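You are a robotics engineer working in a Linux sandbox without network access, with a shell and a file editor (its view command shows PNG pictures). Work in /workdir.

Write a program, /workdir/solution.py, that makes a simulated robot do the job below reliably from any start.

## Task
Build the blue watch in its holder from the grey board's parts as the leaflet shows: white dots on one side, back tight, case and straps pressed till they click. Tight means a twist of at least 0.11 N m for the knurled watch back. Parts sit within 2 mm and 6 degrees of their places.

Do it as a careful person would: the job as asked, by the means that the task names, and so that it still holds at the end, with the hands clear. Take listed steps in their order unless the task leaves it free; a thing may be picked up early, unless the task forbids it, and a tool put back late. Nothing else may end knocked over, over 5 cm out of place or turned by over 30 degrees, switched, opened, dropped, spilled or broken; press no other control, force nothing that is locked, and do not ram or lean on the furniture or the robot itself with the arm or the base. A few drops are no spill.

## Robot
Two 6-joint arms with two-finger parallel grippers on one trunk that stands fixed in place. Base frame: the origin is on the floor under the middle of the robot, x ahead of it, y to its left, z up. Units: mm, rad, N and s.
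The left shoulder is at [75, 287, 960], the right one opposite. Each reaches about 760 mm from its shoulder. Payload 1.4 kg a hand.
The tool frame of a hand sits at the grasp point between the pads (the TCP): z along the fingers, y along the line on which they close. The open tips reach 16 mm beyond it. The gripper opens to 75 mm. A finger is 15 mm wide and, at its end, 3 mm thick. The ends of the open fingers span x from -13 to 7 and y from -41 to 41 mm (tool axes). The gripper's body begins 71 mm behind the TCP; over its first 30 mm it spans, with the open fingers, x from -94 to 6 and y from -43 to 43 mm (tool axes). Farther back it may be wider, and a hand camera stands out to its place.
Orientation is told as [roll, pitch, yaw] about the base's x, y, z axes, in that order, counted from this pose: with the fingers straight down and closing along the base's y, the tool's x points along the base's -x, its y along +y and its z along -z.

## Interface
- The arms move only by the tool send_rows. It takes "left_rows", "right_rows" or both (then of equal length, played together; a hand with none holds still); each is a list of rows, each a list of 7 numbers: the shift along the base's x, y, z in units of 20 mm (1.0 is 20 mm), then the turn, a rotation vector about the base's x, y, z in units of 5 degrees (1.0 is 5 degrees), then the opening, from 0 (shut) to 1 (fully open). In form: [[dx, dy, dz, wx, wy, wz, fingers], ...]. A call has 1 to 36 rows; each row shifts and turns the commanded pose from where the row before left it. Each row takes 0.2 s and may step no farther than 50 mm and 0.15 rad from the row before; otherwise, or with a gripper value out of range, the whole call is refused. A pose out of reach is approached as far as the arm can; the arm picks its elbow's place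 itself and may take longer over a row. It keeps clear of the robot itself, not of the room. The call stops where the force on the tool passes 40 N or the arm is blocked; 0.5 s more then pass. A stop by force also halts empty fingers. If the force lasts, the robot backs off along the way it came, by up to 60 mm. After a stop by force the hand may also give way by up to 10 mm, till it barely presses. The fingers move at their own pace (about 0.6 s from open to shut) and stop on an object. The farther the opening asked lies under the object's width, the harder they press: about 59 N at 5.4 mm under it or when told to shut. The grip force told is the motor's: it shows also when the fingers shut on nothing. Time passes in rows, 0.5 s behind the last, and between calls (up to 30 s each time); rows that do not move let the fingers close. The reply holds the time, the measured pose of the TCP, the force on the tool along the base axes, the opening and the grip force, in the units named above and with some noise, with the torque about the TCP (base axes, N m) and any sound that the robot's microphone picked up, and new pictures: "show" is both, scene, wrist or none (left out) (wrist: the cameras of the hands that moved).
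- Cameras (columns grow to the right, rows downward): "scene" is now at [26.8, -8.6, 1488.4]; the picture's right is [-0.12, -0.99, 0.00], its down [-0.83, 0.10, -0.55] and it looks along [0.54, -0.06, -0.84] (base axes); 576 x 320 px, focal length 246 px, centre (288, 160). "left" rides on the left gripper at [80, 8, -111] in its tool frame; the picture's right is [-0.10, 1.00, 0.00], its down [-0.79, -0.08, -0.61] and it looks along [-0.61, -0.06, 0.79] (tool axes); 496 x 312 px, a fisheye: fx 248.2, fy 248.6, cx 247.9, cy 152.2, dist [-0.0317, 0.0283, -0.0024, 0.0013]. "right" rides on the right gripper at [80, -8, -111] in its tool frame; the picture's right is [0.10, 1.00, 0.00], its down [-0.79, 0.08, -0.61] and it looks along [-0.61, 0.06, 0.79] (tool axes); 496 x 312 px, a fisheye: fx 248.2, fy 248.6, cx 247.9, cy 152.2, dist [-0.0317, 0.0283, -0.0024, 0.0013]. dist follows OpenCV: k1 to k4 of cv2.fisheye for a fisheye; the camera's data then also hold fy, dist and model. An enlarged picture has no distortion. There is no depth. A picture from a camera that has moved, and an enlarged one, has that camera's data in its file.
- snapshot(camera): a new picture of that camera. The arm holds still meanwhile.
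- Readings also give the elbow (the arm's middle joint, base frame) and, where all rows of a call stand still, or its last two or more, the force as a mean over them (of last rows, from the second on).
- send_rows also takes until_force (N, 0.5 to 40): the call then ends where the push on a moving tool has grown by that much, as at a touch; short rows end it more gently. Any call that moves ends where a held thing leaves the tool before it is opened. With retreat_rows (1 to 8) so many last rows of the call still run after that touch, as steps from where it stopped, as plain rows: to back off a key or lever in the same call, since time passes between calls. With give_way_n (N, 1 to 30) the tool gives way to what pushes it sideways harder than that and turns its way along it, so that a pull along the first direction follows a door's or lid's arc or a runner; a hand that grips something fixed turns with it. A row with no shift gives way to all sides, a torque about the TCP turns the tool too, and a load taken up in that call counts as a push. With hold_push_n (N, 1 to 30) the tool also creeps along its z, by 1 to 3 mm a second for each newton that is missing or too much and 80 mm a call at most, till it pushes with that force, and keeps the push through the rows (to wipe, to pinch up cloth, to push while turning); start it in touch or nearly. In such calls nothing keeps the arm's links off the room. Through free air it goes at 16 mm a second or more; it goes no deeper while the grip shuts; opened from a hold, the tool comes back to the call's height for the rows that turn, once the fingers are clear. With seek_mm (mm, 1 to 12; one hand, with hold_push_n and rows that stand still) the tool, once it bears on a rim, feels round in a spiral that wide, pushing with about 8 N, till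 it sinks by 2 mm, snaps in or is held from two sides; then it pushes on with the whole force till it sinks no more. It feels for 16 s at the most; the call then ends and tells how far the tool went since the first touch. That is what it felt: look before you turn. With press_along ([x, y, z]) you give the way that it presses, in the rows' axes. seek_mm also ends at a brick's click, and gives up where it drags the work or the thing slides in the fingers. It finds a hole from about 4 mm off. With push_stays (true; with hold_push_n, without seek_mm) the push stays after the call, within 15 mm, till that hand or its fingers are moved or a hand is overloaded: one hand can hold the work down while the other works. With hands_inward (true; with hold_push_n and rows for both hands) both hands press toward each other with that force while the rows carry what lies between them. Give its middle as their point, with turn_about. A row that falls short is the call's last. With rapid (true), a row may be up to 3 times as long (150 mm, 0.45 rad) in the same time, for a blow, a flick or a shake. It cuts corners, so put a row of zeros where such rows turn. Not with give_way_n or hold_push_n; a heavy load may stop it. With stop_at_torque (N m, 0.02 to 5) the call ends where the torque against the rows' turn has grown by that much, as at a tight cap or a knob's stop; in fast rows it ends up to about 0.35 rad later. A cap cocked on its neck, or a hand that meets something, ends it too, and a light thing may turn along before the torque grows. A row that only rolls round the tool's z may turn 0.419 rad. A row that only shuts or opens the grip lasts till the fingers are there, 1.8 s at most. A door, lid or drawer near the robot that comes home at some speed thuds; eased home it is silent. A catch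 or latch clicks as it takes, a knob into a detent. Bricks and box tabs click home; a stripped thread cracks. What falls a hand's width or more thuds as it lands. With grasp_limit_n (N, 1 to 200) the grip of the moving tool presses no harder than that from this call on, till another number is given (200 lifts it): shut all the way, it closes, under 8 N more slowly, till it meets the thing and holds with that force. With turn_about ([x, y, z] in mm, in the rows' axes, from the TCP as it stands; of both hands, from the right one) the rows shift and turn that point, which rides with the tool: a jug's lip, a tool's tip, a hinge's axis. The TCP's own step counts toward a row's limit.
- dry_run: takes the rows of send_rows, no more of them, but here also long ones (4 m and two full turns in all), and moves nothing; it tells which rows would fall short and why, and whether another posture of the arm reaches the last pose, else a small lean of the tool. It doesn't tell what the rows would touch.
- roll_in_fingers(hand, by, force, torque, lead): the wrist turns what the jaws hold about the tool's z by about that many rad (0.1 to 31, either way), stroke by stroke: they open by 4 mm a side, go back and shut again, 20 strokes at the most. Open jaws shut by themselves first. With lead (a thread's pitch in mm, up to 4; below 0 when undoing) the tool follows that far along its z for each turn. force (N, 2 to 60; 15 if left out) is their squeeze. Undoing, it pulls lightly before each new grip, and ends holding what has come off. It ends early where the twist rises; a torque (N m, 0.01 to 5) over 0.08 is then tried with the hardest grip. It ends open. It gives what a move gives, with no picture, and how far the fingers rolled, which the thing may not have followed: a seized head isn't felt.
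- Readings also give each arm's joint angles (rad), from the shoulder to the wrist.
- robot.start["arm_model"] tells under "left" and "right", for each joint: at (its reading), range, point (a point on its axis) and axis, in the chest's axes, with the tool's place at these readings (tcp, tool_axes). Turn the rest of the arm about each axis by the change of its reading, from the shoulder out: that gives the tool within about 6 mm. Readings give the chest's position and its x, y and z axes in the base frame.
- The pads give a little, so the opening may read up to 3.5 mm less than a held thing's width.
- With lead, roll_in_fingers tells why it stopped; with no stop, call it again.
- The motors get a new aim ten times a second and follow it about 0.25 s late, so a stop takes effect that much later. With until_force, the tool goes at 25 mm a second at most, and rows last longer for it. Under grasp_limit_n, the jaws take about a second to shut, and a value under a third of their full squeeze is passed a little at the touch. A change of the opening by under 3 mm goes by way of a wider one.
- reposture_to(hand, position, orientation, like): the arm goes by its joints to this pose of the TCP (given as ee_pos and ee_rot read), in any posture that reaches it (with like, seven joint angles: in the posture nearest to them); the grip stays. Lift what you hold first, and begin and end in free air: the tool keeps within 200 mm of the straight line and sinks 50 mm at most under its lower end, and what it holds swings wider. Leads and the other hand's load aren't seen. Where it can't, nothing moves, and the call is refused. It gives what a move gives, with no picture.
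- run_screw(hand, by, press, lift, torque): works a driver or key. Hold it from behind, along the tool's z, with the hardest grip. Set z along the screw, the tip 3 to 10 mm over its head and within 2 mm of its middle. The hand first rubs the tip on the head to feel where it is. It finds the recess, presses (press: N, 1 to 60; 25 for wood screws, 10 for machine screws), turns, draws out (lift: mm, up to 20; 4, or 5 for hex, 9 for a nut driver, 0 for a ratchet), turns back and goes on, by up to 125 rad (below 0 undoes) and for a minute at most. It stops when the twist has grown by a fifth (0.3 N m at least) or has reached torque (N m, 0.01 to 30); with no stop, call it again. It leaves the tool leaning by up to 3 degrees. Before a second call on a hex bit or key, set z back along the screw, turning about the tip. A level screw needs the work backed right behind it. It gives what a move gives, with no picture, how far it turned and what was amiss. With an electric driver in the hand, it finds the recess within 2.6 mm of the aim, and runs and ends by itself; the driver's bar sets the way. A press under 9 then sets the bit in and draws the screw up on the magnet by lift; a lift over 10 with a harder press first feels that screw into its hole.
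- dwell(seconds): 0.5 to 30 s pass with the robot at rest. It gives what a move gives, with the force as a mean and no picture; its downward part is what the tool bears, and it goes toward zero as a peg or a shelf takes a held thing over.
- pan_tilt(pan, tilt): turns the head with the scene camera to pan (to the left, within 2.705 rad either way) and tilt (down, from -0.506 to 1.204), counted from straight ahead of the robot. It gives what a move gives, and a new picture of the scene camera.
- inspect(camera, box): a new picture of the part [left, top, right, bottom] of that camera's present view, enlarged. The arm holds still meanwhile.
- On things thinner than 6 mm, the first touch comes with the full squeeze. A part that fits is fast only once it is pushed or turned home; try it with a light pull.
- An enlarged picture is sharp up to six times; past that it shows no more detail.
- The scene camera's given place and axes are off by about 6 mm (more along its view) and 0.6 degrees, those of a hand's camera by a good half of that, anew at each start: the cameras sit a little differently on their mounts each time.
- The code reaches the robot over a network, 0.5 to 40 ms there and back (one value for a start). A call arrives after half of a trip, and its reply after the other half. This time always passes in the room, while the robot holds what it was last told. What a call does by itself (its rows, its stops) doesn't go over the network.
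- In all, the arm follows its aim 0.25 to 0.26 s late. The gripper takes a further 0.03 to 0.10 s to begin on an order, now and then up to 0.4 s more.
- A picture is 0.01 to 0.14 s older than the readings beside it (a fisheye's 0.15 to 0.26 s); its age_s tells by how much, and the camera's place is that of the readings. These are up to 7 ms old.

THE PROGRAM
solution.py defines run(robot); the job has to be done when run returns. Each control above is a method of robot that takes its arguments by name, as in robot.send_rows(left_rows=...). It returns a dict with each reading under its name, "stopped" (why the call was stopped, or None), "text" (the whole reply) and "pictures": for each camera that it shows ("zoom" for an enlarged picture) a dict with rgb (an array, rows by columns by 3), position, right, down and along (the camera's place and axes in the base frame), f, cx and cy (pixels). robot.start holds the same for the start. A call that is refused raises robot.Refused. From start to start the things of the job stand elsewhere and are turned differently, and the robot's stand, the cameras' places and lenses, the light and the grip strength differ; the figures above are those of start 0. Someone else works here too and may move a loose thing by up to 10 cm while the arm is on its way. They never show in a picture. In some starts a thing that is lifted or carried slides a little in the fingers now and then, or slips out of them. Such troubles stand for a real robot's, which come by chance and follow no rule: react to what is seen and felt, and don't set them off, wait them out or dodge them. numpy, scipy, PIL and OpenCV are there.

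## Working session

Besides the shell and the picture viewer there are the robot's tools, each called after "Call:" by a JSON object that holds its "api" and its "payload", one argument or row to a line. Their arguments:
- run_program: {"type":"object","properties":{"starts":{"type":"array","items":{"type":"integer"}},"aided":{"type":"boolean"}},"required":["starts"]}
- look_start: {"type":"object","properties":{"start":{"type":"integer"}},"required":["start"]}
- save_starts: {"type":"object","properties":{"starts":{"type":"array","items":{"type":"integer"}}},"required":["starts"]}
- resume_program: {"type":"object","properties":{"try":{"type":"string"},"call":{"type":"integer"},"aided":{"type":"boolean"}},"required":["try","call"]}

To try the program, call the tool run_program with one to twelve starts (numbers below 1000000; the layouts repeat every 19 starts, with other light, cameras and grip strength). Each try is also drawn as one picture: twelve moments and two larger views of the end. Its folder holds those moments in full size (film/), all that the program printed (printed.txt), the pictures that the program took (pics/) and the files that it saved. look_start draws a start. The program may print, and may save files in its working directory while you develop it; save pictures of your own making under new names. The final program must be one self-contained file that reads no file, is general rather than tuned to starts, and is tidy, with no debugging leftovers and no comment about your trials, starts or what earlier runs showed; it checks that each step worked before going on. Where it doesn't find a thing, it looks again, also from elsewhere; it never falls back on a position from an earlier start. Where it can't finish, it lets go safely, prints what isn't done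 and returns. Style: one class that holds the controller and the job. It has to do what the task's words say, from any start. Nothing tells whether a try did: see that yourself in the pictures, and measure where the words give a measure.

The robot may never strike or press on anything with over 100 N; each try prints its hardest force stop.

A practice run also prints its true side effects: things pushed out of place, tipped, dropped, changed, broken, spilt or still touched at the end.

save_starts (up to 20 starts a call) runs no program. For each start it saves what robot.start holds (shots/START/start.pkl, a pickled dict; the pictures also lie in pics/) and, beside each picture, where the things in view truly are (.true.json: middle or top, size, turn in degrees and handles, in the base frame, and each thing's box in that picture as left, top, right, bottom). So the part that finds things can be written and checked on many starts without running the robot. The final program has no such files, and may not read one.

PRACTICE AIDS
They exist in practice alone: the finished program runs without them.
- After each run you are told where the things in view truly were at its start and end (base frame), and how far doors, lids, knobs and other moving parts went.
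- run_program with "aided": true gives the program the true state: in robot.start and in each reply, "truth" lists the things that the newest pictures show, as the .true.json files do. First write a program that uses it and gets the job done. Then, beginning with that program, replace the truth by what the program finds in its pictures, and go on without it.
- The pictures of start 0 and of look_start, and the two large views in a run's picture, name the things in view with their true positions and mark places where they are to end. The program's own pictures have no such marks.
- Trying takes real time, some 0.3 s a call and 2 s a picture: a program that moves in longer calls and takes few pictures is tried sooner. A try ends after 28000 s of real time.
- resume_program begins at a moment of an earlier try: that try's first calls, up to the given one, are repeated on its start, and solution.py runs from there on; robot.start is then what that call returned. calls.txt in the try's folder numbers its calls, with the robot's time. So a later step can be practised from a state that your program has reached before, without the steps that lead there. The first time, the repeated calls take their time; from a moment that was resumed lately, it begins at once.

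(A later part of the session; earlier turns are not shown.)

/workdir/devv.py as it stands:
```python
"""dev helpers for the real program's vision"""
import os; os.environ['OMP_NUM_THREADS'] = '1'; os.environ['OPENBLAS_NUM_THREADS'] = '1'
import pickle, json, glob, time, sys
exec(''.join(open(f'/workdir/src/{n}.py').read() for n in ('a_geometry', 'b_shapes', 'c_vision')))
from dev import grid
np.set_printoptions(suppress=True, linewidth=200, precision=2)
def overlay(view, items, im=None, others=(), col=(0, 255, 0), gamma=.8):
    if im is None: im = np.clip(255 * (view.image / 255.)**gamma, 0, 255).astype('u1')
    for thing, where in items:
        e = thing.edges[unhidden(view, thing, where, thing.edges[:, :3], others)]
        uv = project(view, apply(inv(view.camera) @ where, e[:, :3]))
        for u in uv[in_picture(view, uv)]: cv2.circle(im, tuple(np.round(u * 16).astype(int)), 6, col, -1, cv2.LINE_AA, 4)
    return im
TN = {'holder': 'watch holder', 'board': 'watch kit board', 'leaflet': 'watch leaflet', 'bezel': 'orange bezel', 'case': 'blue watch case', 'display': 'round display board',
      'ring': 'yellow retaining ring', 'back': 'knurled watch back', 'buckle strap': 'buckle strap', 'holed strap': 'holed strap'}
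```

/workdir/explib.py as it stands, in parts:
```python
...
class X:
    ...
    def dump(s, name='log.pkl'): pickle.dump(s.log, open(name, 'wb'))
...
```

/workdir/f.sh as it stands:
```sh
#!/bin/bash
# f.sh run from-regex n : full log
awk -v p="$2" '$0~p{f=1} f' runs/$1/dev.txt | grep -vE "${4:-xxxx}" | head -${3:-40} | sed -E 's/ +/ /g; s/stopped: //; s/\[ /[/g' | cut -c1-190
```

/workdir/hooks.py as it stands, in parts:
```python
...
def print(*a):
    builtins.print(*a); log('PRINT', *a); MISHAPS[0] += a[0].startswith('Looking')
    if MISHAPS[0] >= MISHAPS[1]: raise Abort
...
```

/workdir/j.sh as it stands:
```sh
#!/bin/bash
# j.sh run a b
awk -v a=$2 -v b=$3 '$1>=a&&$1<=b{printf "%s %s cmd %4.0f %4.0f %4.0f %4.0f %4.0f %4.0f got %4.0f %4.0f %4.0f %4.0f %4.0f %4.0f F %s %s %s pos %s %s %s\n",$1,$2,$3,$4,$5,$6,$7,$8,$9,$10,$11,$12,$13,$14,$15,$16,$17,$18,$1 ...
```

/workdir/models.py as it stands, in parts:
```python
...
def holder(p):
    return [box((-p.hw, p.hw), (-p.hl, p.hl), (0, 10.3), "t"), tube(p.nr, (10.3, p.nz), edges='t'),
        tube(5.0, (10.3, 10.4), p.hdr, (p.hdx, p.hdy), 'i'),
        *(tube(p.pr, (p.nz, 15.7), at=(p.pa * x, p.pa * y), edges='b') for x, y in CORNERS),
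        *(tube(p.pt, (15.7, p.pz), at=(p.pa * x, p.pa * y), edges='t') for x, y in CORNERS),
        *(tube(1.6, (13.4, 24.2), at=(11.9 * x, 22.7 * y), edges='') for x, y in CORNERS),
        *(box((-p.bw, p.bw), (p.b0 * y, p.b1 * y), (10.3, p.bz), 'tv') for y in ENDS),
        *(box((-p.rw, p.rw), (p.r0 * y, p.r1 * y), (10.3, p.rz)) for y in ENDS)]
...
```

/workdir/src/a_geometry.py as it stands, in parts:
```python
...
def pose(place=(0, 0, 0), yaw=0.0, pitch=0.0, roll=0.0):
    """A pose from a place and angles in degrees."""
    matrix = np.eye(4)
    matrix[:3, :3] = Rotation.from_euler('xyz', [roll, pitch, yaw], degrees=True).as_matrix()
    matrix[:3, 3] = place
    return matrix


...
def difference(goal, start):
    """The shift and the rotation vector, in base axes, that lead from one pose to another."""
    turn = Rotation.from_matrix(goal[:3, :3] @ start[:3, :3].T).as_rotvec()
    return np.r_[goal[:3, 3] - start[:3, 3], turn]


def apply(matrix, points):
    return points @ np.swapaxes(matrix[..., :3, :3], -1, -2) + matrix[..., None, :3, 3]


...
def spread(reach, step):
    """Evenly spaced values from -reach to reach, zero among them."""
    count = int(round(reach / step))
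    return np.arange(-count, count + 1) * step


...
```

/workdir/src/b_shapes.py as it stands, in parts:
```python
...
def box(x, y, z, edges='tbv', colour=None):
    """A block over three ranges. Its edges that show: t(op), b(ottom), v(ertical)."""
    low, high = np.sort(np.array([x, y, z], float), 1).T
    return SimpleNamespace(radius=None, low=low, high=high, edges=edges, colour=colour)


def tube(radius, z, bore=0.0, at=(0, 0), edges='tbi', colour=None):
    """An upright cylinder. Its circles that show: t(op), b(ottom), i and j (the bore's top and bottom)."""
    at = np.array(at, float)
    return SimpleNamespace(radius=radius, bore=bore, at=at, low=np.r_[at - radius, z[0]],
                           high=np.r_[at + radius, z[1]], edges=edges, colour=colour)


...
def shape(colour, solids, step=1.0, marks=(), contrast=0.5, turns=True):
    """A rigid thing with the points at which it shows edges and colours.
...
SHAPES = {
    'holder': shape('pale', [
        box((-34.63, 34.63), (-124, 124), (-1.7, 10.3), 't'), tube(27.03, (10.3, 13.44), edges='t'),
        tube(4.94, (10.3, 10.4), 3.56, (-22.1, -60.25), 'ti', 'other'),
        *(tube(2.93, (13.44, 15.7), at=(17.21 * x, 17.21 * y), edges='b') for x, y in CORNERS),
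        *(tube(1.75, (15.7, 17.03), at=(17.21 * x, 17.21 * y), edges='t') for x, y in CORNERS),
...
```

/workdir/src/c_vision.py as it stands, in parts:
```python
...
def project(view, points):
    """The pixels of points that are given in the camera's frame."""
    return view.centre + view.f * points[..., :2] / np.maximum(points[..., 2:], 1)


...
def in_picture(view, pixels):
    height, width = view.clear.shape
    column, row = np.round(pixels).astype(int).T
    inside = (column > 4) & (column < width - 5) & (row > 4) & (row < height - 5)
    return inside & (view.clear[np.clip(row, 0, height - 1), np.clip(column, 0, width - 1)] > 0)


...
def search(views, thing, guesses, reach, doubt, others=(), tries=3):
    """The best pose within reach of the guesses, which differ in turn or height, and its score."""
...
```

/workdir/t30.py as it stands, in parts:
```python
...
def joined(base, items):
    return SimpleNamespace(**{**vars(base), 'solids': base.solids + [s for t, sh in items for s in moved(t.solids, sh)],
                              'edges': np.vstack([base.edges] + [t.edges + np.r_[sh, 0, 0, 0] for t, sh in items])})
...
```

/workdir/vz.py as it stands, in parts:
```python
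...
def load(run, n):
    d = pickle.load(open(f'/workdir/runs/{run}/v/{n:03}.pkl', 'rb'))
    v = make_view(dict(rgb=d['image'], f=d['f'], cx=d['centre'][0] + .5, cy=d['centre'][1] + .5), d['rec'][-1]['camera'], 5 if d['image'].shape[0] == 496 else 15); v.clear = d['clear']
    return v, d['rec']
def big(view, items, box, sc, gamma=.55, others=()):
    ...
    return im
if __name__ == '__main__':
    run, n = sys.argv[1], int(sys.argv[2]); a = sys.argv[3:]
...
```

View /tmp/m.png

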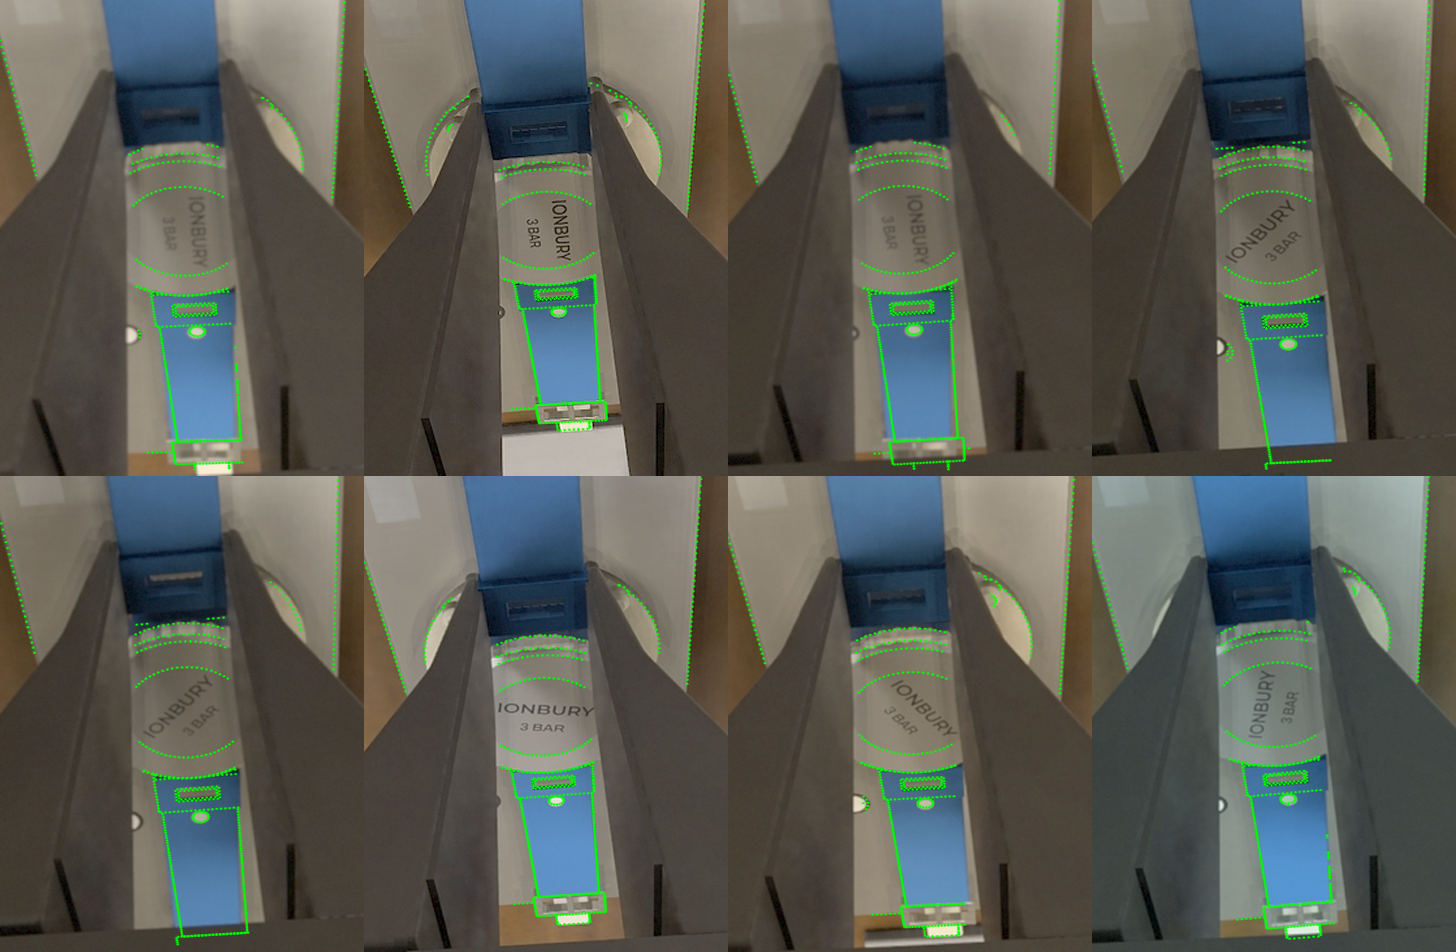

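```bash
cd /workdir && for s in 17 18 12 9; do grep -E "TRUTH" runs/040_start$s/dev.txt | tail -3 | sed -E "s/'(bezel|ring|display)': \([^)]*\), //g; s/\.0//g" | cut -c1-330; echo; done; ./f.sh 040_start17 '^press buckle' 22 'settle' | cut -c1-150
```

```text
  TRUTH {'holder': (607, [410, 210, 793], -90, 0), 'case': (607, [410, 209, 803], -90, 0), 'back': (607, [410, 209, 810], 46, 0), 'buckle strap': (607, [411, 143, 806], -89, 0)}
  TRUTH {'holder': (1071, [410, 210, 793], -90, 0), 'case': (1071, [410, 210, 803], -89, 0), 'back': (1071, [410, 210, 810], 47, 0), 'buckle strap': (1071, [412, 143, 806], -88, 0), 'holed strap': (1071, [409, 289, 805], -89, 0)}
  TRUTH {'holder': (1075, [410, 210, 793], -90, 0), 'case': (1075, [410, 210, 803], -89, 0), 'back': (1075, [410, 210, 810], 47, 0), 'buckle strap': (1075, [412, 143, 806], -88, 0), 'holed strap': (1075, [409, 289, 806], -89, 0)}

  TRUTH {'holder': (589, [410, 210, 793], -90, 0), 'case': (589, [410, 209, 803], -91, 0), 'back': (589, [410, 209, 810], 46, 0), 'buckle strap': (589, [409, 143, 805], -92, 0)}
  TRUTH {'holder': (705, [410, 210, 793], -90, 0), 'case': (705, [410, 209, 803], -91, 0), 'back': (705, [410, 209, 810], 46, 0), 'buckle strap': (705, [408, 143, 806], -92, 0), 'holed strap': (705, [411, 288, 805], -91, 0)}
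  TRUTH {'holder': (709, [410, 210, 793], -90, 0), 'case': (709, [410, 210, 803], -91, 0), 'back': (709, [410, 210, 810], 46, 0), 'buckle strap': (709, [408, 143, 806], -92, 0), 'holed strap': (709, [411, 289, 806], -91, 0)}

  TRUTH {'holder': (813, [460, 10, 793], -90, 0), 'case': (813, [460, 10, 803], -91, 0), 'back': (813, [460, 10, 810], -91, 0), 'buckle strap': (813, [460, -56, 806], -90, 0)}
  TRUTH {'holder': (953, [460, 10, 793], -90, 0), 'case': (953, [460, 10, 803], -91, 0), 'back': (953, [460, 10, 810], -91, 0), 'buckle strap': (953, [460, -56, 806], -90, 0), 'holed strap': (953, [460, 89, 805], -89, 0)}
  TRUTH {'holder': (955, [460, 10, 793], -90, 0), 'case': (957, [460, 10, 803], -91, 0), 'back': (957, [460, 10, 810], -91, 0), 'buckle strap': (957, [460, -56, 806], -90, 0), 'holed strap': (957, [460, 89, 806], -89, 0)}

  TRUTH {'holder': (764, [460, 110, 793], -90, 0), 'case': (764, [460, 111, 803], -90, 0), 'back': (764, [460, 111, 810], 122, 0)}
  TRUTH {'holder': (778, [460, 110, 793], -90, 0), 'case': (778, [460, 111, 803], -90, 0), 'back': (778, [460, 111, 810], 122, 0)}
  TRUTH {'holder': (910, [460, 110, 793], -90, 0), 'case': (910, [460, 111, 803], -90, 0), 'back': (910, [460, 111, 810], 122, 0), 'buckle strap': (910, [459, 45, 806], -91, 0)}

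press buckle strap 1.4 28.0 @call 589 t=877.5 real 971
 [81] search holder n=1 r=8 score 1.76 [413.46 218.43 780.62] rpy[0.2 1. 0.2] moved [0.28 1.53 -1.34] 1.4s
 [81] search closed case n=1 r=3 score 1.27 [413.6 215.3 797.07] rpy[-0. -0. -0.6] moved [0.43 -1.6 -0.04] 0.7s
 seen case [0.43 -1.6 0. ] rpy[0. 0. -0.5]
 [82] search holder n=1 r=8 score 1.74 [415.44 216.72 781.6 ] rpy[-0.2 0.2 0.1] moved [2.26 -0.18 -0.36] 1.8s
 [82] search closed case n=1 r=3 score 1.29 [413.31 215.29 797.11] rpy[-0. -0. -0.8] moved [0.14 -1.61 -0.01] 0.4s
 seen case [0.15 -1.61 0. ] rpy[0. 0. -0.6]
 call 606 send_rows t=899.6 None {'heard': 'snap'} [-1.6, 1.5, 4.3]
 clicked True F [-1.6, 1.5, 4.3] tip [1.15 -3.28 8.1 ] rpy[0.7 1.1 -90. ]
 TRUTH {'holder': (607, [410.0, 210.0, 793.0], -90.0, 0), 'bezel': (607, [410.0, 209.0, 798.0], -121.0, 0), 'case': (607, [410.0, 209.0, 803.0], -90.0
mount holed strap @call 607 t=900.5 real 994
 plan left inf
 plan right 2.4
take right holed strap @call 611 t=911.3 real 1004
 plan right 2.4
 [83] search holed strap n=49 r=25 score 2.66 [388.03 -54.3 794.83] rpy[0.6 0.1 -0.4] moved [-2.09 4.45 0.43] 2.2s
 plan right 2.4
 [84] search holed strap n=9 r=8 score 2.65 [390.28 -59.62 795.07] rpy[0.1 0.1 -0.4] moved [0.15 -0.87 0.67] 1.3s
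 held [-37.73 0. 30.33] rpy[160.7 -0.5 -89.9] w 17.6 54.9 tool [388.05 -101.39 862.68] rpy[-0.5 -19.2 89.6] true (627, [387.0, -105.0, 847.0], 89.0, 4
put_down @call 627 t=937.8 real 1027
 [85] search holed strap n=1 r=2.5 score 2.61 [345.32 184.45 810.39] rpy[0.3 1.9 -0.2] moved [-0.08 0.11 0.9 ] 0.1s
 release [346.92 187.24 789.66] rpy[0.3 0.1 -0.2] F -0.2
```

```bash
cd /workdir && python3 - <<'E'
from vz import *
ims=[]
for run,n in (('040_start17',89),('040_start17',96),('040_start17',101),('040_start17',103)):
    v,rec=load(run,n); H=[r for r in rec if r['name']=='holder'][0]; hw=v.camera@inv(H['camera'])@H['where']
    oth=[(SHAPES[r['name']],r['where']) for r in rec if r['name']=='holed strap'][:1]
    items=[(SHAPES['holder'],hw),(SHAPES['closed case'],hw@pose((-.3,-.5,15.15))),(SHAPES['buckle strap'],hw@pose((-.3,-32.57,21.15)))]
    ims.append(big(v,items,[60,100,440,496],1.9,others=oth))
cv2.imwrite('/tmp/m.png',np.vstack([np.hstack(ims[:2]),np.hstack(ims[2:])])[:,:,::-1])
E
```

```text
(no output)
```

View /tmp/m.png

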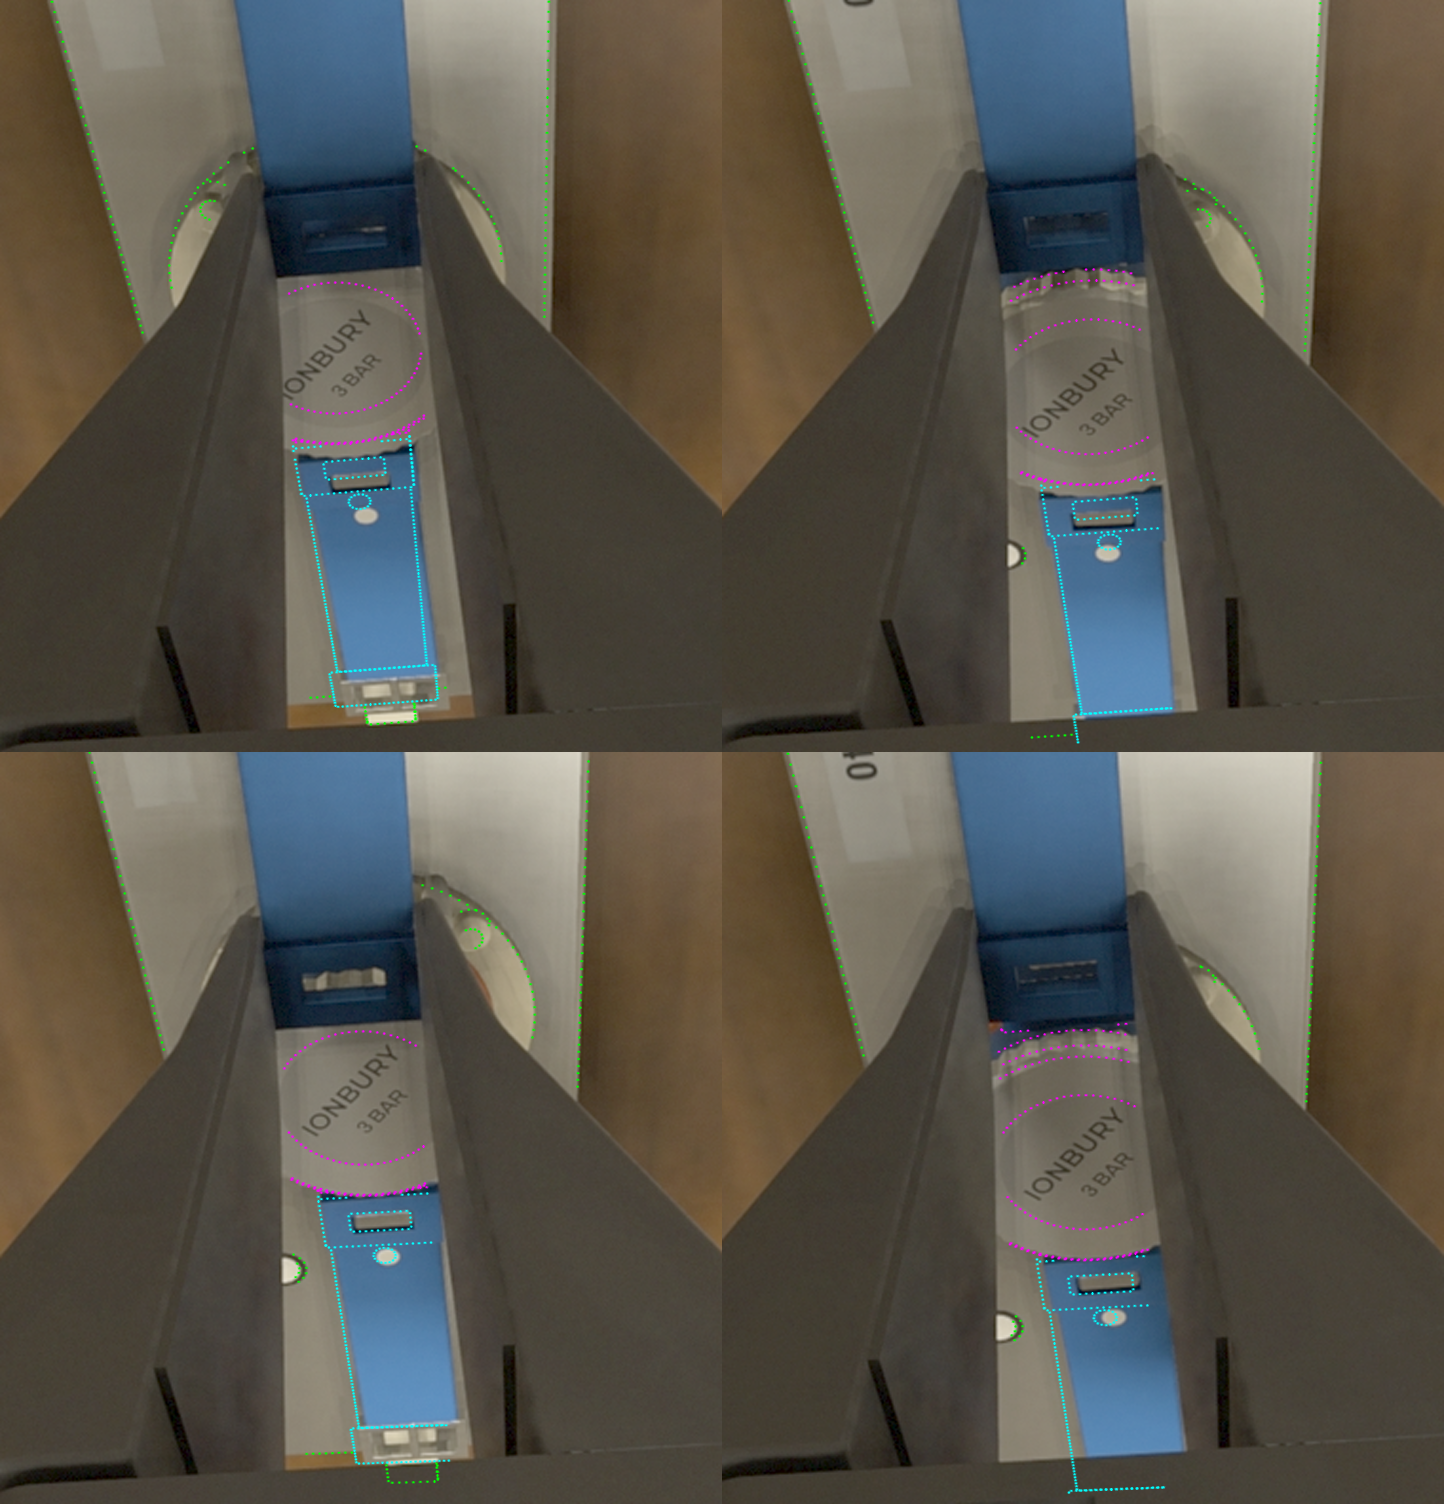

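```bash
cd /workdir && cat > t31.py <<'E'
from vz import *
import re
exec(open('t30.py').read().split('ims=[]')[0].split('import re')[1])
W=joined(SHAPES['closed case'],[(SHAPES['buckle strap'],np.array([0,-32.07,6.0]))]); W.paints=[]
for d in sorted(glob.glob('runs/040_start*')):
    L = open(d + '/dev.txt').read().split('\n')
    for i, l in enumerate(L):
        if l.startswith('drop_in holed'):
            ns=[int(k.group(1)) for m in L[i+1:i+14] for k in [re.match(r'\s+\[(\d+)\] search closed case',m)] if k][:2]
            for n in ns:
                v,rec=load(d[5:],n); H=[r for r in rec if r['name']=='holder'][0]; hw=v.camera@inv(H['camera'])@H['where']
                oth=[(SHAPES[r['name']],r['where']) for r in rec if r['name']=='holed strap'][:1]
                seat=hw@pose((0,0,15.15))
                w,sc=search([v],W,[seat@pose((0,0,z),0,0,r) for z in (0,2,4) for r in spread(9,3)],5,(2,2,2,3,3,3),oth,5)
                print(d[14:],n,(difference(w,seat)*[1,1,1,57,57,57]).round(1),round(sc,2))
            break
E
python3 t31.py; ./j.sh 040_start17 596 612;  ./j.sh 040_start18 580 594
```

```text
11 96 [ 0.7 -0.6  0.4  0.1  1.5 -1.9] 0.7
11 97 [ 1.   0.2  1.3  0.3  1.  -1.8] 0.7
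12 95 [-0.4  0.2 -0.3 -0.2 -0.2 -0.2] 0.81
12 96 [-0.2 -0.1 -0.5 -0.2  0.1 -0.3] 0.79
13 98 [ 0.5  0.1  2.9  1.   2.  -2.3] 0.75
13 99 [ 0.8 -2.   1.2  0.6  0.7 -2.1] 0.62
17 89 [ 0.2 -2.5  1.3 -0.1 -0.3  1. ] 0.75
17 90 [-0.3 -3.5 -0.1 -0.5 -0.2  1.3] 0.6
18 86 [ 0.2 -2.1  0.2  0.5  2.6 -1.6] 0.69
18 87 [ 1.3  0.9  4.5  2.7  1.  -1.9] 0.65
3 139 [-0.3  0.2  0.6  0.  -0.2 -0.3] 0.82
3 140 [-0.4 -0.6 -0.6 -0.2  0.4  0.1] 0.78
6 111 [-0.4 -0.8  0.3  0.4 -0.8 -0.4] 0.77
6 112 [-0.5 -2.1 -0.4  0.3 -0.6 -0.3] 0.73
7 137 [ 0.6 -0.7 -0.4 -0.   2.4 -1.3] 0.75
7 138 [ 0.2 -2.  -0.5  0.2  1.  -0.1] 0.7
9 109 [-0.1 -0.4  0.1  0.5  0.2 -0.6] 0.77
9 110 [ 0.1 -1.6 -1.1  0.5  0.1  0.8] 0.73
597 l cmd 0 10 0 -24 4 0 got 3 14 -2 -25 4 0 F 0.5 -0.7 0.8 pos 411.0 174.6 823.6
599 l cmd 0 4 -6 0 0 0 got -1 4 -5 2 0 0 F -1.6 0.9 0.8 pos 411.4 173.9 823.4
600 l cmd 0 0 0 -2 2 0 got -0 0 0 0 0 0 F -0.8 0.8 1.2 pos 411.5 173.9 823.4
601 l cmd 0 0 0 -2 2 0 got -2 0 0 -5 5 0 F -0.3 0.1 0.8 pos 412.6 173.2 823.4
602 l cmd 0 13 -19 25 4 6 got 2 7 -7 12 4 5 F -1.5 1.2 0.0 pos 411.7 174.8 823.2
603 l cmd 0 0 0 -11 -6 -4 got -2 7 -13 7 0 0 F -1.4 -0.5 0.4 pos 412.7 173.8 823.1
604 l cmd 0 8 0 0 0 0 got -0 0 0 0 0 0 F -1.8 -0.1 2.0 pos 412.7 173.6 823.0
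605 l cmd 0 8 0 0 0 0 got -0 2 0 0 -2 0 F -1.6 0.6 2.4 pos 412.8 174.1 822.7
606 l cmd 0 8 0 0 0 0 got -0 7 -6 7 2 2 F -1.6 1.5 4.3 pos 412.5 173.8 821.6
607 l cmd -6 -14 -8 11 9 10 got -4 -2 0 0 3 2 F -0.4 -0.1 0.5 pos 412.4 173.6 822.1
608 l cmd 0 -95 -155 250 -0 0 got -0 -75 -144 239 0 0 F 0.2 -0.4 -1.2 pos 410.4 174.7 885.1
609 l cmd -0 -19 -11 10 -0 0 got -0 -19 -12 11 0 0 F -0.1 -0.3 -0.8 pos 413.2 173.3 895.5
610 l cmd 1175 -448 244 80 -142 419 got 1156 -452 220 89 -120 438 F 1.5 0.6 0.1 pos 272.7 490.0 982.0
611 l cmd 17 0 22 -6 -19 -16 got 21 -2 26 -5 -21 -16 F 1.0 0.5 1.1 pos 267.3 489.0 975.7
612 r cmd 1461 396 -2 -408 256 771 got 1453 382 2 -410 257 768 F -0.4 -0.3 0.3 pos 389.7 -107.2 860.8
580 l cmd 0 13 0 -3 2 4 got -2 10 -2 0 0 7 F -0.7 0.7 -0.8 pos 411.6 165.1 861.7
581 l cmd -2 49 50 -86 2 2 got -2 51 42 -82 6 2 F -0.7 0.6 0.5 pos 411.7 165.2 833.8
583 l cmd 0 12 0 -12 0 -9 got -0 14 0 -14 0 -5 F -0.4 -0.2 0.9 pos 413.1 164.8 829.2
584 l cmd 0 2 0 -2 0 0 got -0 0 0 0 0 0 F -0.3 -0.3 -0.1 pos 413.1 164.7 829.1
585 l cmd 0 0 0 -2 0 0 got -0 2 0 -1 0 0 F -0.7 1.3 -0.4 pos 413.1 164.4 828.1
587 l cmd 0 8 0 0 0 0 got -0 7 0 0 0 0 F -0.8 0.9 1.8 pos 412.6 164.6 826.2
588 l cmd 0 8 0 0 0 0 got -1 0 0 0 1 1 F -0.5 0.7 2.7 pos 412.5 164.3 825.8
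589 l cmd 0 8 0 0 0 0 got -0 3 0 -2 0 -1 F -0.8 0.8 1.5 pos 412.5 164.5 825.0
590 l cmd -0 -99 -164 263 -0 0 got 1 -73 -140 246 0 0 F 0.3 -0.7 -0.7 pos 408.8 167.4 885.2
591 l cmd -2 -27 -22 16 0 1 got -1 -19 -38 28 0 0 F 0.7 1.1 0.3 pos 413.6 163.9 901.0
592 l cmd 1246 -466 247 75 -125 336 got 1233 -466 227 82 -113 333 F 0.2 1.1 0.8 pos 260.7 510.0 986.3
593 l cmd 8 0 16 -3 -9 2 got 7 -6 26 -2 -4 7 F 1.8 0.8 0.5 pos 255.3 506.6 980.8
594 r cmd 1374 434 -77 -371 261 796 got 1372 429 -75 -368 255 794 F -2.7 -0.4 0.6 pos 408.4 -117.0 858.7
```

```bash
cd /workdir && grep -n -m3 -A3 "^examine back" runs/040_start12/dev.txt | cut -c1-120 | head; python3 - <<'E'
from vz import *
ims=[]
for run,n in (('040_start17',98),('040_start12',5),('040_start17',97),('040_start17',9)):
  try:
    v,rec=load(run,n); print([r['name'] for r in rec])
  except Exception as e: print(e)
E
grep -n -m2 -A4 "^drop_in bezel" runs/040_start12/dev.txt | cut -c1-120;  grep -n -m2 -A4 "^examine bezel" runs/040_start12/dev.txt runs/040_start17/dev.txt| cut -c1-160
```

```text
282:examine back 5 @call 512 t=859.2 real 899
283-   [62] search holder n=3 r=12 score 1.89 [455.    13.93 781.89] rpy[-0.2  0.6 -0.2] moved [-1.2   0.33  0.43] 1.5s
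284-   [62] search case n=1 r=2 score 1.67 [456.02  14.3  796.53] rpy[ 0.  -0.  -0.7] moved [-0.19  0.69 -0.08] 0.2s
285-  seen  case [-0.19  0.69  0.  ] rpy[ 0.   0.  -0.3]
--
352:examine back 5 @call 651 t=1058.6 real 1087
353-   [74] search holder n=3 r=12 score 1.97 [456.66  15.31 782.07] rpy[-0.1  0.8 -0. ] moved [0.46 1.7  0.61] 2.4s
354-   [74] search case n=1 r=2 score 1.70 [456.09  13.04 796.62] rpy[-0.  -0.  -0.8] moved [-0.11 -0.57  0.01] 0.4s
355-  seen  case [-0.11 -0.57  0.  ] rpy[ 0.   0.  -0.4]
['holder', 'closed case', 'holed strap', 'holed strap']
['board']
['holder', 'closed case', 'holed strap', 'holed strap']
['case']
50:drop_in bezel @call 90 t=163.1 real 179
51-   [14] search holder n=3 r=15 score 2.21 [454.63  12.22 781.41] rpy[ 0.2  0.3 -0.4] moved [-1.58 -1.39 -0.05] 0.8s
52-   [14] search bezel n=1 r=2.5 score 1.83 [458.45  14.78 813.91] rpy[-1.5  0.2 -0.4] moved [-0.1   0.38  0.21] 0.1s
53-  seen [ 2.25  1.17 19.01 -1.46  0.19  0.03] case [0. 0. 0.] rpy[0. 0. 0.]
54-  settle True in 6: miss [ 0.45 -0.6   0.59  0.29 -0.07  0.09] F -0.3
runs/040_start12/dev.txt:60:examine bezel 5 @call 104 t=185.2 real 200
runs/040_start12/dev.txt-61-   [16] search holder n=3 r=12 score 1.69 [455.97  15.32 783.09] rpy[ 0.  -0.4 -0.5] moved [-0.23  1.72  1.63] 1.4s
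runs/040_start12/dev.txt-62-  seen  case [0. 0. 0.] rpy[0. 0. 0.]
runs/040_start12/dev.txt-63-   [17] search holder n=3 r=12 score 2.26 [456.22  14.6  778.62] rpy[ 0.4 -0.2 -0.5] moved [ 0.01  0.99 -2.84] 1.6s
runs/040_start12/dev.txt-64-  seen  case [0. 0. 0.] rpy[0. 0. 0.]
--
runs/040_start17/dev.txt:57:examine bezel 5 @call 73 t=139.2 real 161
runs/040_start17/dev.txt-58-   [18] search holder n=3 r=12 score 1.74 [412.19 218.44 782.79] rpy[0.7 0.4 0.1] moved [-0.98  1.54  0.83] 2.0s
runs/040_start17/dev.txt-59-  seen  case [0. 0. 0.] rpy[0. 0. 0.]
runs/040_start17/dev.txt-60-   [19] search holder n=3 r=12 score 2.26 [414.21 215.92 780.71] rpy[-0.9 -0.7 -0.5] moved [ 1.04 -0.97 -1.26] 1.7s
runs/040_start17/dev.txt-61-  seen  case [0. 0. 0.] rpy[0. 0. 0.]
```

```bash
cd /workdir && python3 - <<'E'
from vz import *
ims=[]
for run,n in (('040_start12',17),('040_start17',19)):
    v,rec=load(run,n); H=[r for r in rec if r['name']=='holder'][0]; hw=v.camera@inv(H['camera'])@H['where']
    ims.append(np.hstack([big(v,[],[100,100,440,420],2.2),big(v,[(SHAPES['holder'],hw)],[100,100,440,420],2.2,others=[(SHAPES['bezel'],hw@pose((0,0,13.44)))])]))
cv2.imwrite('/tmp/m.png',np.vstack(ims)[:,:,::-1])
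E
```

```text
(no output)
```

View /tmp/m.png

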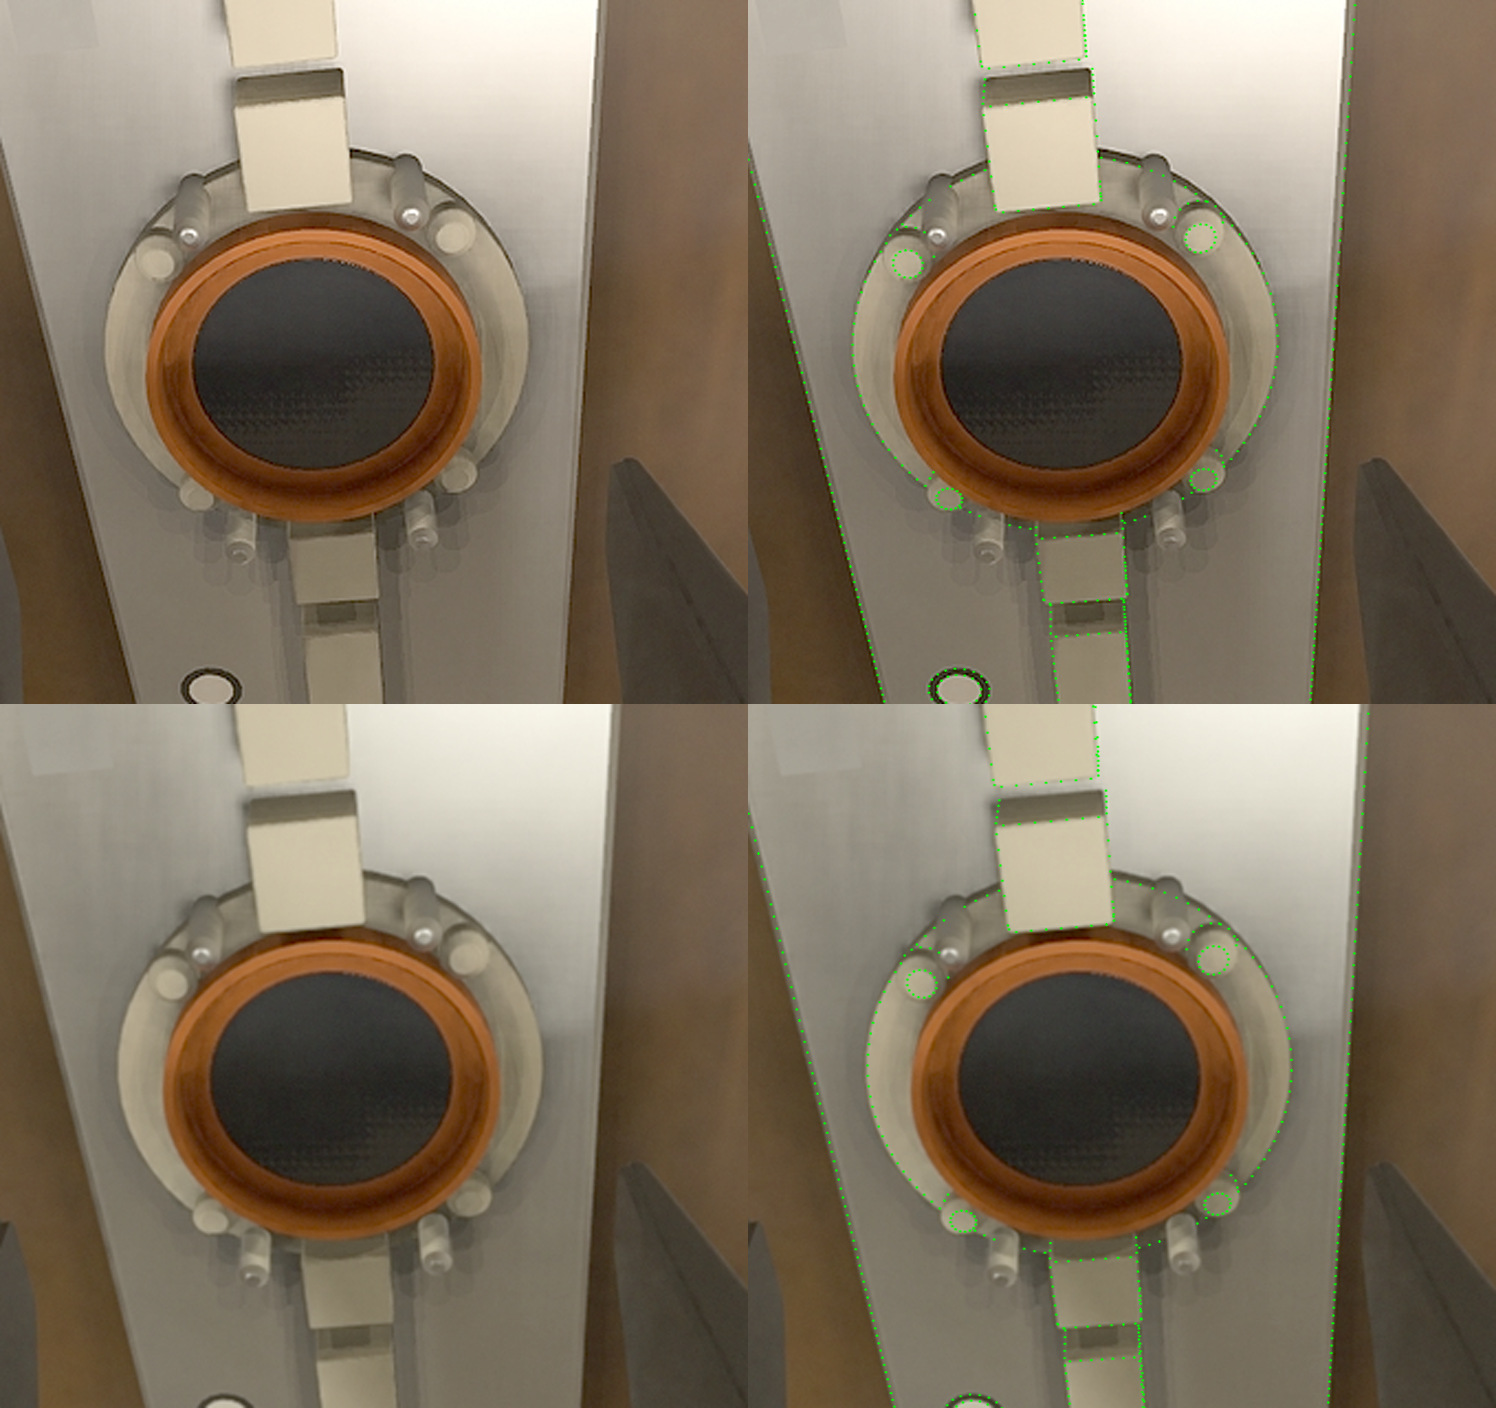

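```bash
cd /workdir && cat > t32.py <<'E'
from vz import *
import re
xs=np.arange(31,37.01,.125); rs=np.arange(25.5,30.5,.125)
P={}; 
def prof(v,hw,pts):
    # pts: (n_offsets, n_along, 3)
    uv=project(v,apply(inv(v.camera)@hw,pts.reshape(-1,3))).reshape(*pts.shape[:2],2)
    ok=in_picture(v,uv[0])&in_picture(v,uv[-1])
    if ok.sum()<10: return None
    im=cv2.remap(v.image,uv[:,ok].astype('f4'),None,cv2.INTER_CUBIC)
    g=norm(np.gradient(cv2.blur(im,(5,1)),axis=0),axis=2).mean(1)
    return g/g.max()
for d in sorted(glob.glob('runs/040_start*')):
    L = open(d + '/dev.txt').read().split('\n')
    for i,l in enumerate(L):
        if not l.startswith('examine'): continue
        ks=[k for m in L[i+1:i+8] for k in [re.match(r'\s+\[(\d+)\] search holder.*score (\S+)',m)] if k][:2]
        for j,k in enumerate(ks):
            if float(k.group(2))<(2.0 if j else 1.7): continue
            v,rec=load(d[5:],int(k.group(1))); H=[r for r in rec if r['name']=='holder'][0]; hw=v.camera@inv(H['camera'])@H['where']
            for s in (-1,1):
                g=prof(v,hw,np.array([[(s*x,y,10.3) for y in np.arange(-50,50,1.)] for x in xs]))
                if g is not None: P.setdefault((j,s),[]).append(g)
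            if j:
                g=prof(v,hw,np.array([[(r*np.sin(a),r*np.cos(a),10.3) for a in np.radians(np.r_[14:22:.5,-22:-14:.5])] for r in np.arange(23,29.01,.125)]))
                if g is not None: P.setdefault('foot',[]).append(g)
for k,g in P.items():
    m=np.mean(g,0); ax=np.arange(23,29.01,.125) if k=='foot' else xs
    print(k,len(g),' '.join(f'{a:.2f}:{b:.2f}' for a,b in zip(ax[::2],m[::2])))
E
python3 t32.py
```

```text
(0, -1) 90 31.00:0.01 31.25:0.01 31.50:0.01 31.75:0.01 32.00:0.01 32.25:0.01 32.50:0.01 32.75:0.06 33.00:0.27 33.25:0.51 33.50:0.30 33.75:0.21 34.00:0.17 34.25:0.19 34.50:0.84 34.75:0.81 35.00:0.22 35.25:0.11 35.50:0.08 35.75:0.03 36.00:0.01 36.25:0.01 36.50:0.01 36.75:0.01 37.00:0.01
(0, 1) 90 31.00:0.06 31.25:0.05 31.50:0.05 31.75:0.05 32.00:0.05 32.25:0.05 32.50:0.04 32.75:0.04 33.00:0.04 33.25:0.04 33.50:0.05 33.75:0.09 34.00:0.19 34.25:0.50 34.50:0.90 34.75:0.96 35.00:0.60 35.25:0.23 35.50:0.12 35.75:0.07 36.00:0.06 36.25:0.05 36.50:0.06 36.75:0.05 37.00:0.05
(1, -1) 99 31.00:0.03 31.25:0.03 31.50:0.03 31.75:0.03 32.00:0.03 32.25:0.03 32.50:0.02 32.75:0.03 33.00:0.04 33.25:0.08 33.50:0.10 33.75:0.19 34.00:0.56 34.25:0.71 34.50:0.75 34.75:0.68 35.00:0.58 35.25:0.34 35.50:0.09 35.75:0.04 36.00:0.03 36.25:0.02 36.50:0.02 36.75:0.02 37.00:0.02
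(1, 1) 99 31.00:0.02 31.25:0.02 31.50:0.03 31.75:0.02 32.00:0.02 32.25:0.02 32.50:0.02 32.75:0.03 33.00:0.06 33.25:0.13 33.50:0.67 33.75:0.67 34.00:0.18 34.25:0.14 34.50:0.66 34.75:0.78 35.00:0.27 35.25:0.10 35.50:0.08 35.75:0.05 36.00:0.02 36.25:0.01 36.50:0.01 36.75:0.01 37.00:0.02
foot 99 23.00:0.18 23.25:0.15 23.50:0.13 23.75:0.13 24.00:0.12 24.25:0.12 24.50:0.13 24.75:0.14 25.00:0.15 25.25:0.14 25.50:0.21 25.75:0.33 26.00:0.27 26.25:0.22 26.50:0.44 26.75:0.86 27.00:0.55 27.25:0.20 27.50:0.19 27.75:0.19 28.00:0.17 28.25:0.16 28.50:0.17 28.75:0.17 29.00:0.18
```

```bash
cd /workdir && nproc && cat > t33.py <<'E'
"""replays holder registrations with other models: t33.py variant... ; z/xy jumps between successive close views"""
from vz import *
import re, multiprocessing as mp
exec(open('t30.py').read().split('ims=[]')[0].split('import re')[1])
H0=SHAPES['holder']
def holder(inner=34,outer=35,foot=True,bottom=False,drop=1.0):
    s=[box((-inner,inner),(-124,124),(-1.7,10.3),'t'),box((-outer,outer),(-125,125),(-1.7,10.3-drop),'tb' if bottom else 't'),tube(27.03,(10.3,13.44),edges='tb' if foot else 't')]+H0.solids[2:]
    h=shape('pale',s,1.5); h.paints=H0.paints; return h
MODELS=dict(old=H0,new=holder(),nofoot=holder(foot=False),bottom=holder(bottom=True))
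def jobs(pat):
    out=[]
    for d in sorted(glob.glob(pat)):
        stage=None; idx=0
        for l in open(d+'/dev.txt'):
            if re.match(r'(drop_in|examine|press|stroke|take|calibrate|survey|nudge)',l): stage=l.split(' @')[0]; stage=re.sub(r' [-\d.]+','',stage); idx+=1
            k=re.match(r'\s+\[(\d+)\] search holder n=\d r=(5|8|12|15) ',l)
            if k and stage.split()[0] in ('drop_in','examine','press','stroke'): out.append((d[5:],int(k.group(1)),stage,idx))
    return out
def run(a):
    (r,n,stage,idx),variant=a
    v,rec=load(r,n); H=[x for x in rec if x['name']=='holder'][0]; v.camera=H['camera']
    oth=[(SHAPES[m],w) for m,w in H['others']]; known=H['guesses'][len(H['guesses'])//2]
    w,sc=REG(v,known,H,oth,variant,stage)
    at=pose((0,32 if 'holed' in stage else -32 if 'buckle' in stage else 0,22))
    f=lambda m:difference(m@at,known@at)
    case=None
    C=[x for x in rec if x['name'] in('case','closed case') and len(x['guesses'])==1]
    if C and stage.startswith('examine'):
        seat=w@pose((0,0,15.15)); o=[(SHAPES[m],w@inv(known)@p) for m,p in C[0]['others']]
        cw,cs=search([v],SHAPES[C[0]['name']],[seat],2,(1,1,.2,.15,.15,1),o,1); case=(cw-seat)[:3,3]
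    return f(H['where']),f(w),sc,case
def REG(v,known,H,oth,variant,stage):
    return search([v],MODELS[variant],H['guesses'],H['reach'],H['doubt'],oth,H['tries'])
def report(J,variant):
    with mp.Pool() as p: R=p.map(run,[(j,variant) for j in J],chunksize=4)
    pickle.dump((J,R),open(f'/tmp/t33_{variant}.pkl','wb'))
    S={}; cs=[]
    for k in range(1,len(J)):
        if J[k][0]==J[k-1][0] and J[k][3]==J[k-1][3]:
            jump=R[k][1]-(R[k-1][1]-R[k-1][0]); S.setdefault(J[k][2],[]).append(np.r_[jump[:3],np.degrees(jump[3:]),R[k][2]])
            if R[k][3] is not None and R[k-1][3] is not None: cs.append(R[k][3]-R[k-1][3])
    print('==',variant)
    for s,a in sorted(S.items()):
        a=np.array(a); print(f'{s:22} n={len(a):3} mean',a[:,:3].mean(0),'sd',a[:,:6].std(0),'|z|>1.3:',(abs(a[:,2]-np.median(a[:,2]))>1.3).sum(),'score',a[:,6].min().round(2),a[:,6].mean().round(2))
    if cs: print('case view1-view0 mean',np.mean(cs,0),'sd',np.std(cs,0))
if __name__=='__main__':
    J=[j for j in jobs('runs/040_start*') if re.search(sys.argv[1],j[2])]; print(len(J))
    for variant in sys.argv[2:]: report(J,variant)
E
time python3 t33.py 'strap|examine ring' old new
```

```text
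2
271
== old
drop_in buckle strap   n= 38 mean [-0.12 -0.23  0.09] sd [0.26 0.45 0.51 0.22 0.27 0.14] |z|>1.3: 2 score 1.32 1.75
drop_in holed strap    n= 95 mean [-0.01 -0.08  0.08] sd [0.25 1.07 0.4  0.21 0.16 0.12] |z|>1.3: 2 score 1.5 1.83
examine buckle strap   n= 10 mean [-0.12 -1.49 -0.22] sd [0.6  0.93 0.74 0.58 0.57 0.21] |z|>1.3: 1 score 2.04 2.22
examine holed strap    n= 14 mean [ 0.44 -1.54 -1.49] sd [0.56 0.67 0.96 0.27 0.37 0.17] |z|>1.3: 2 score 1.96 2.16
examine ring           n= 14 mean [ 0.27 -1.03 -0.5 ] sd [0.84 1.08 0.8  0.48 0.34 0.17] |z|>1.3: 2 score 2.02 2.23
press buckle strap     n= 10 mean [ 0.67 -0.25  0.38] sd [0.98 0.61 0.76 0.09 0.1  0.08] |z|>1.3: 1 score 1.6 1.91
press holed strap      n=  8 mean [ 0.07 -0.44  0.06] sd [0.24 0.32 0.28 0.19 0.1  0.07] |z|>1.3: 0 score 1.57 1.77
case view1-view0 mean [ 0.07 -0.22  0.01] sd [0.16 0.28 0.07]
== new
drop_in buckle strap   n= 38 mean [-0.13 -0.24 -0.04] sd [0.34 0.39 0.82 0.34 0.65 0.14] |z|>1.3: 4 score 1.24 1.78
drop_in holed strap    n= 95 mean [-0.01 -0.18 -0.03] sd [0.33 1.68 0.73 0.38 0.33 0.13] |z|>1.3: 9 score 1.48 1.78
examine buckle strap   n= 10 mean [-1.67 -1.13  1.32] sd [1.35 1.35 1.61 0.38 0.8  0.2 ] |z|>1.3: 4 score 2.02 2.23
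examine holed strap    n= 14 mean [-2.43 -0.13  2.91] sd [0.88 0.72 1.56 0.58 1.23 0.28] |z|>1.3: 5 score 1.91 2.16
examine ring           n= 14 mean [-2.24  0.62  2.61] sd [0.79 1.26 0.51 0.43 0.25 0.2 ] |z|>1.3: 1 score 2.01 2.23
press buckle strap     n= 10 mean [ 0.59 -0.26 -0.1 ] sd [0.97 0.58 0.79 0.63 0.44 0.1 ] |z|>1.3: 2 score 1.65 1.91
press holed strap      n=  8 mean [ 0.02 -0.38  0.29] sd [0.26 0.31 0.28 0.43 0.13 0.13] |z|>1.3: 0 score 1.62 1.79
case view1-view0 mean [ 0.18 -0.2  -0.1 ] sd [0.4  0.83 0.08]
real	3m18.650s
user	6m21.155s
sys	0m6.396s
```

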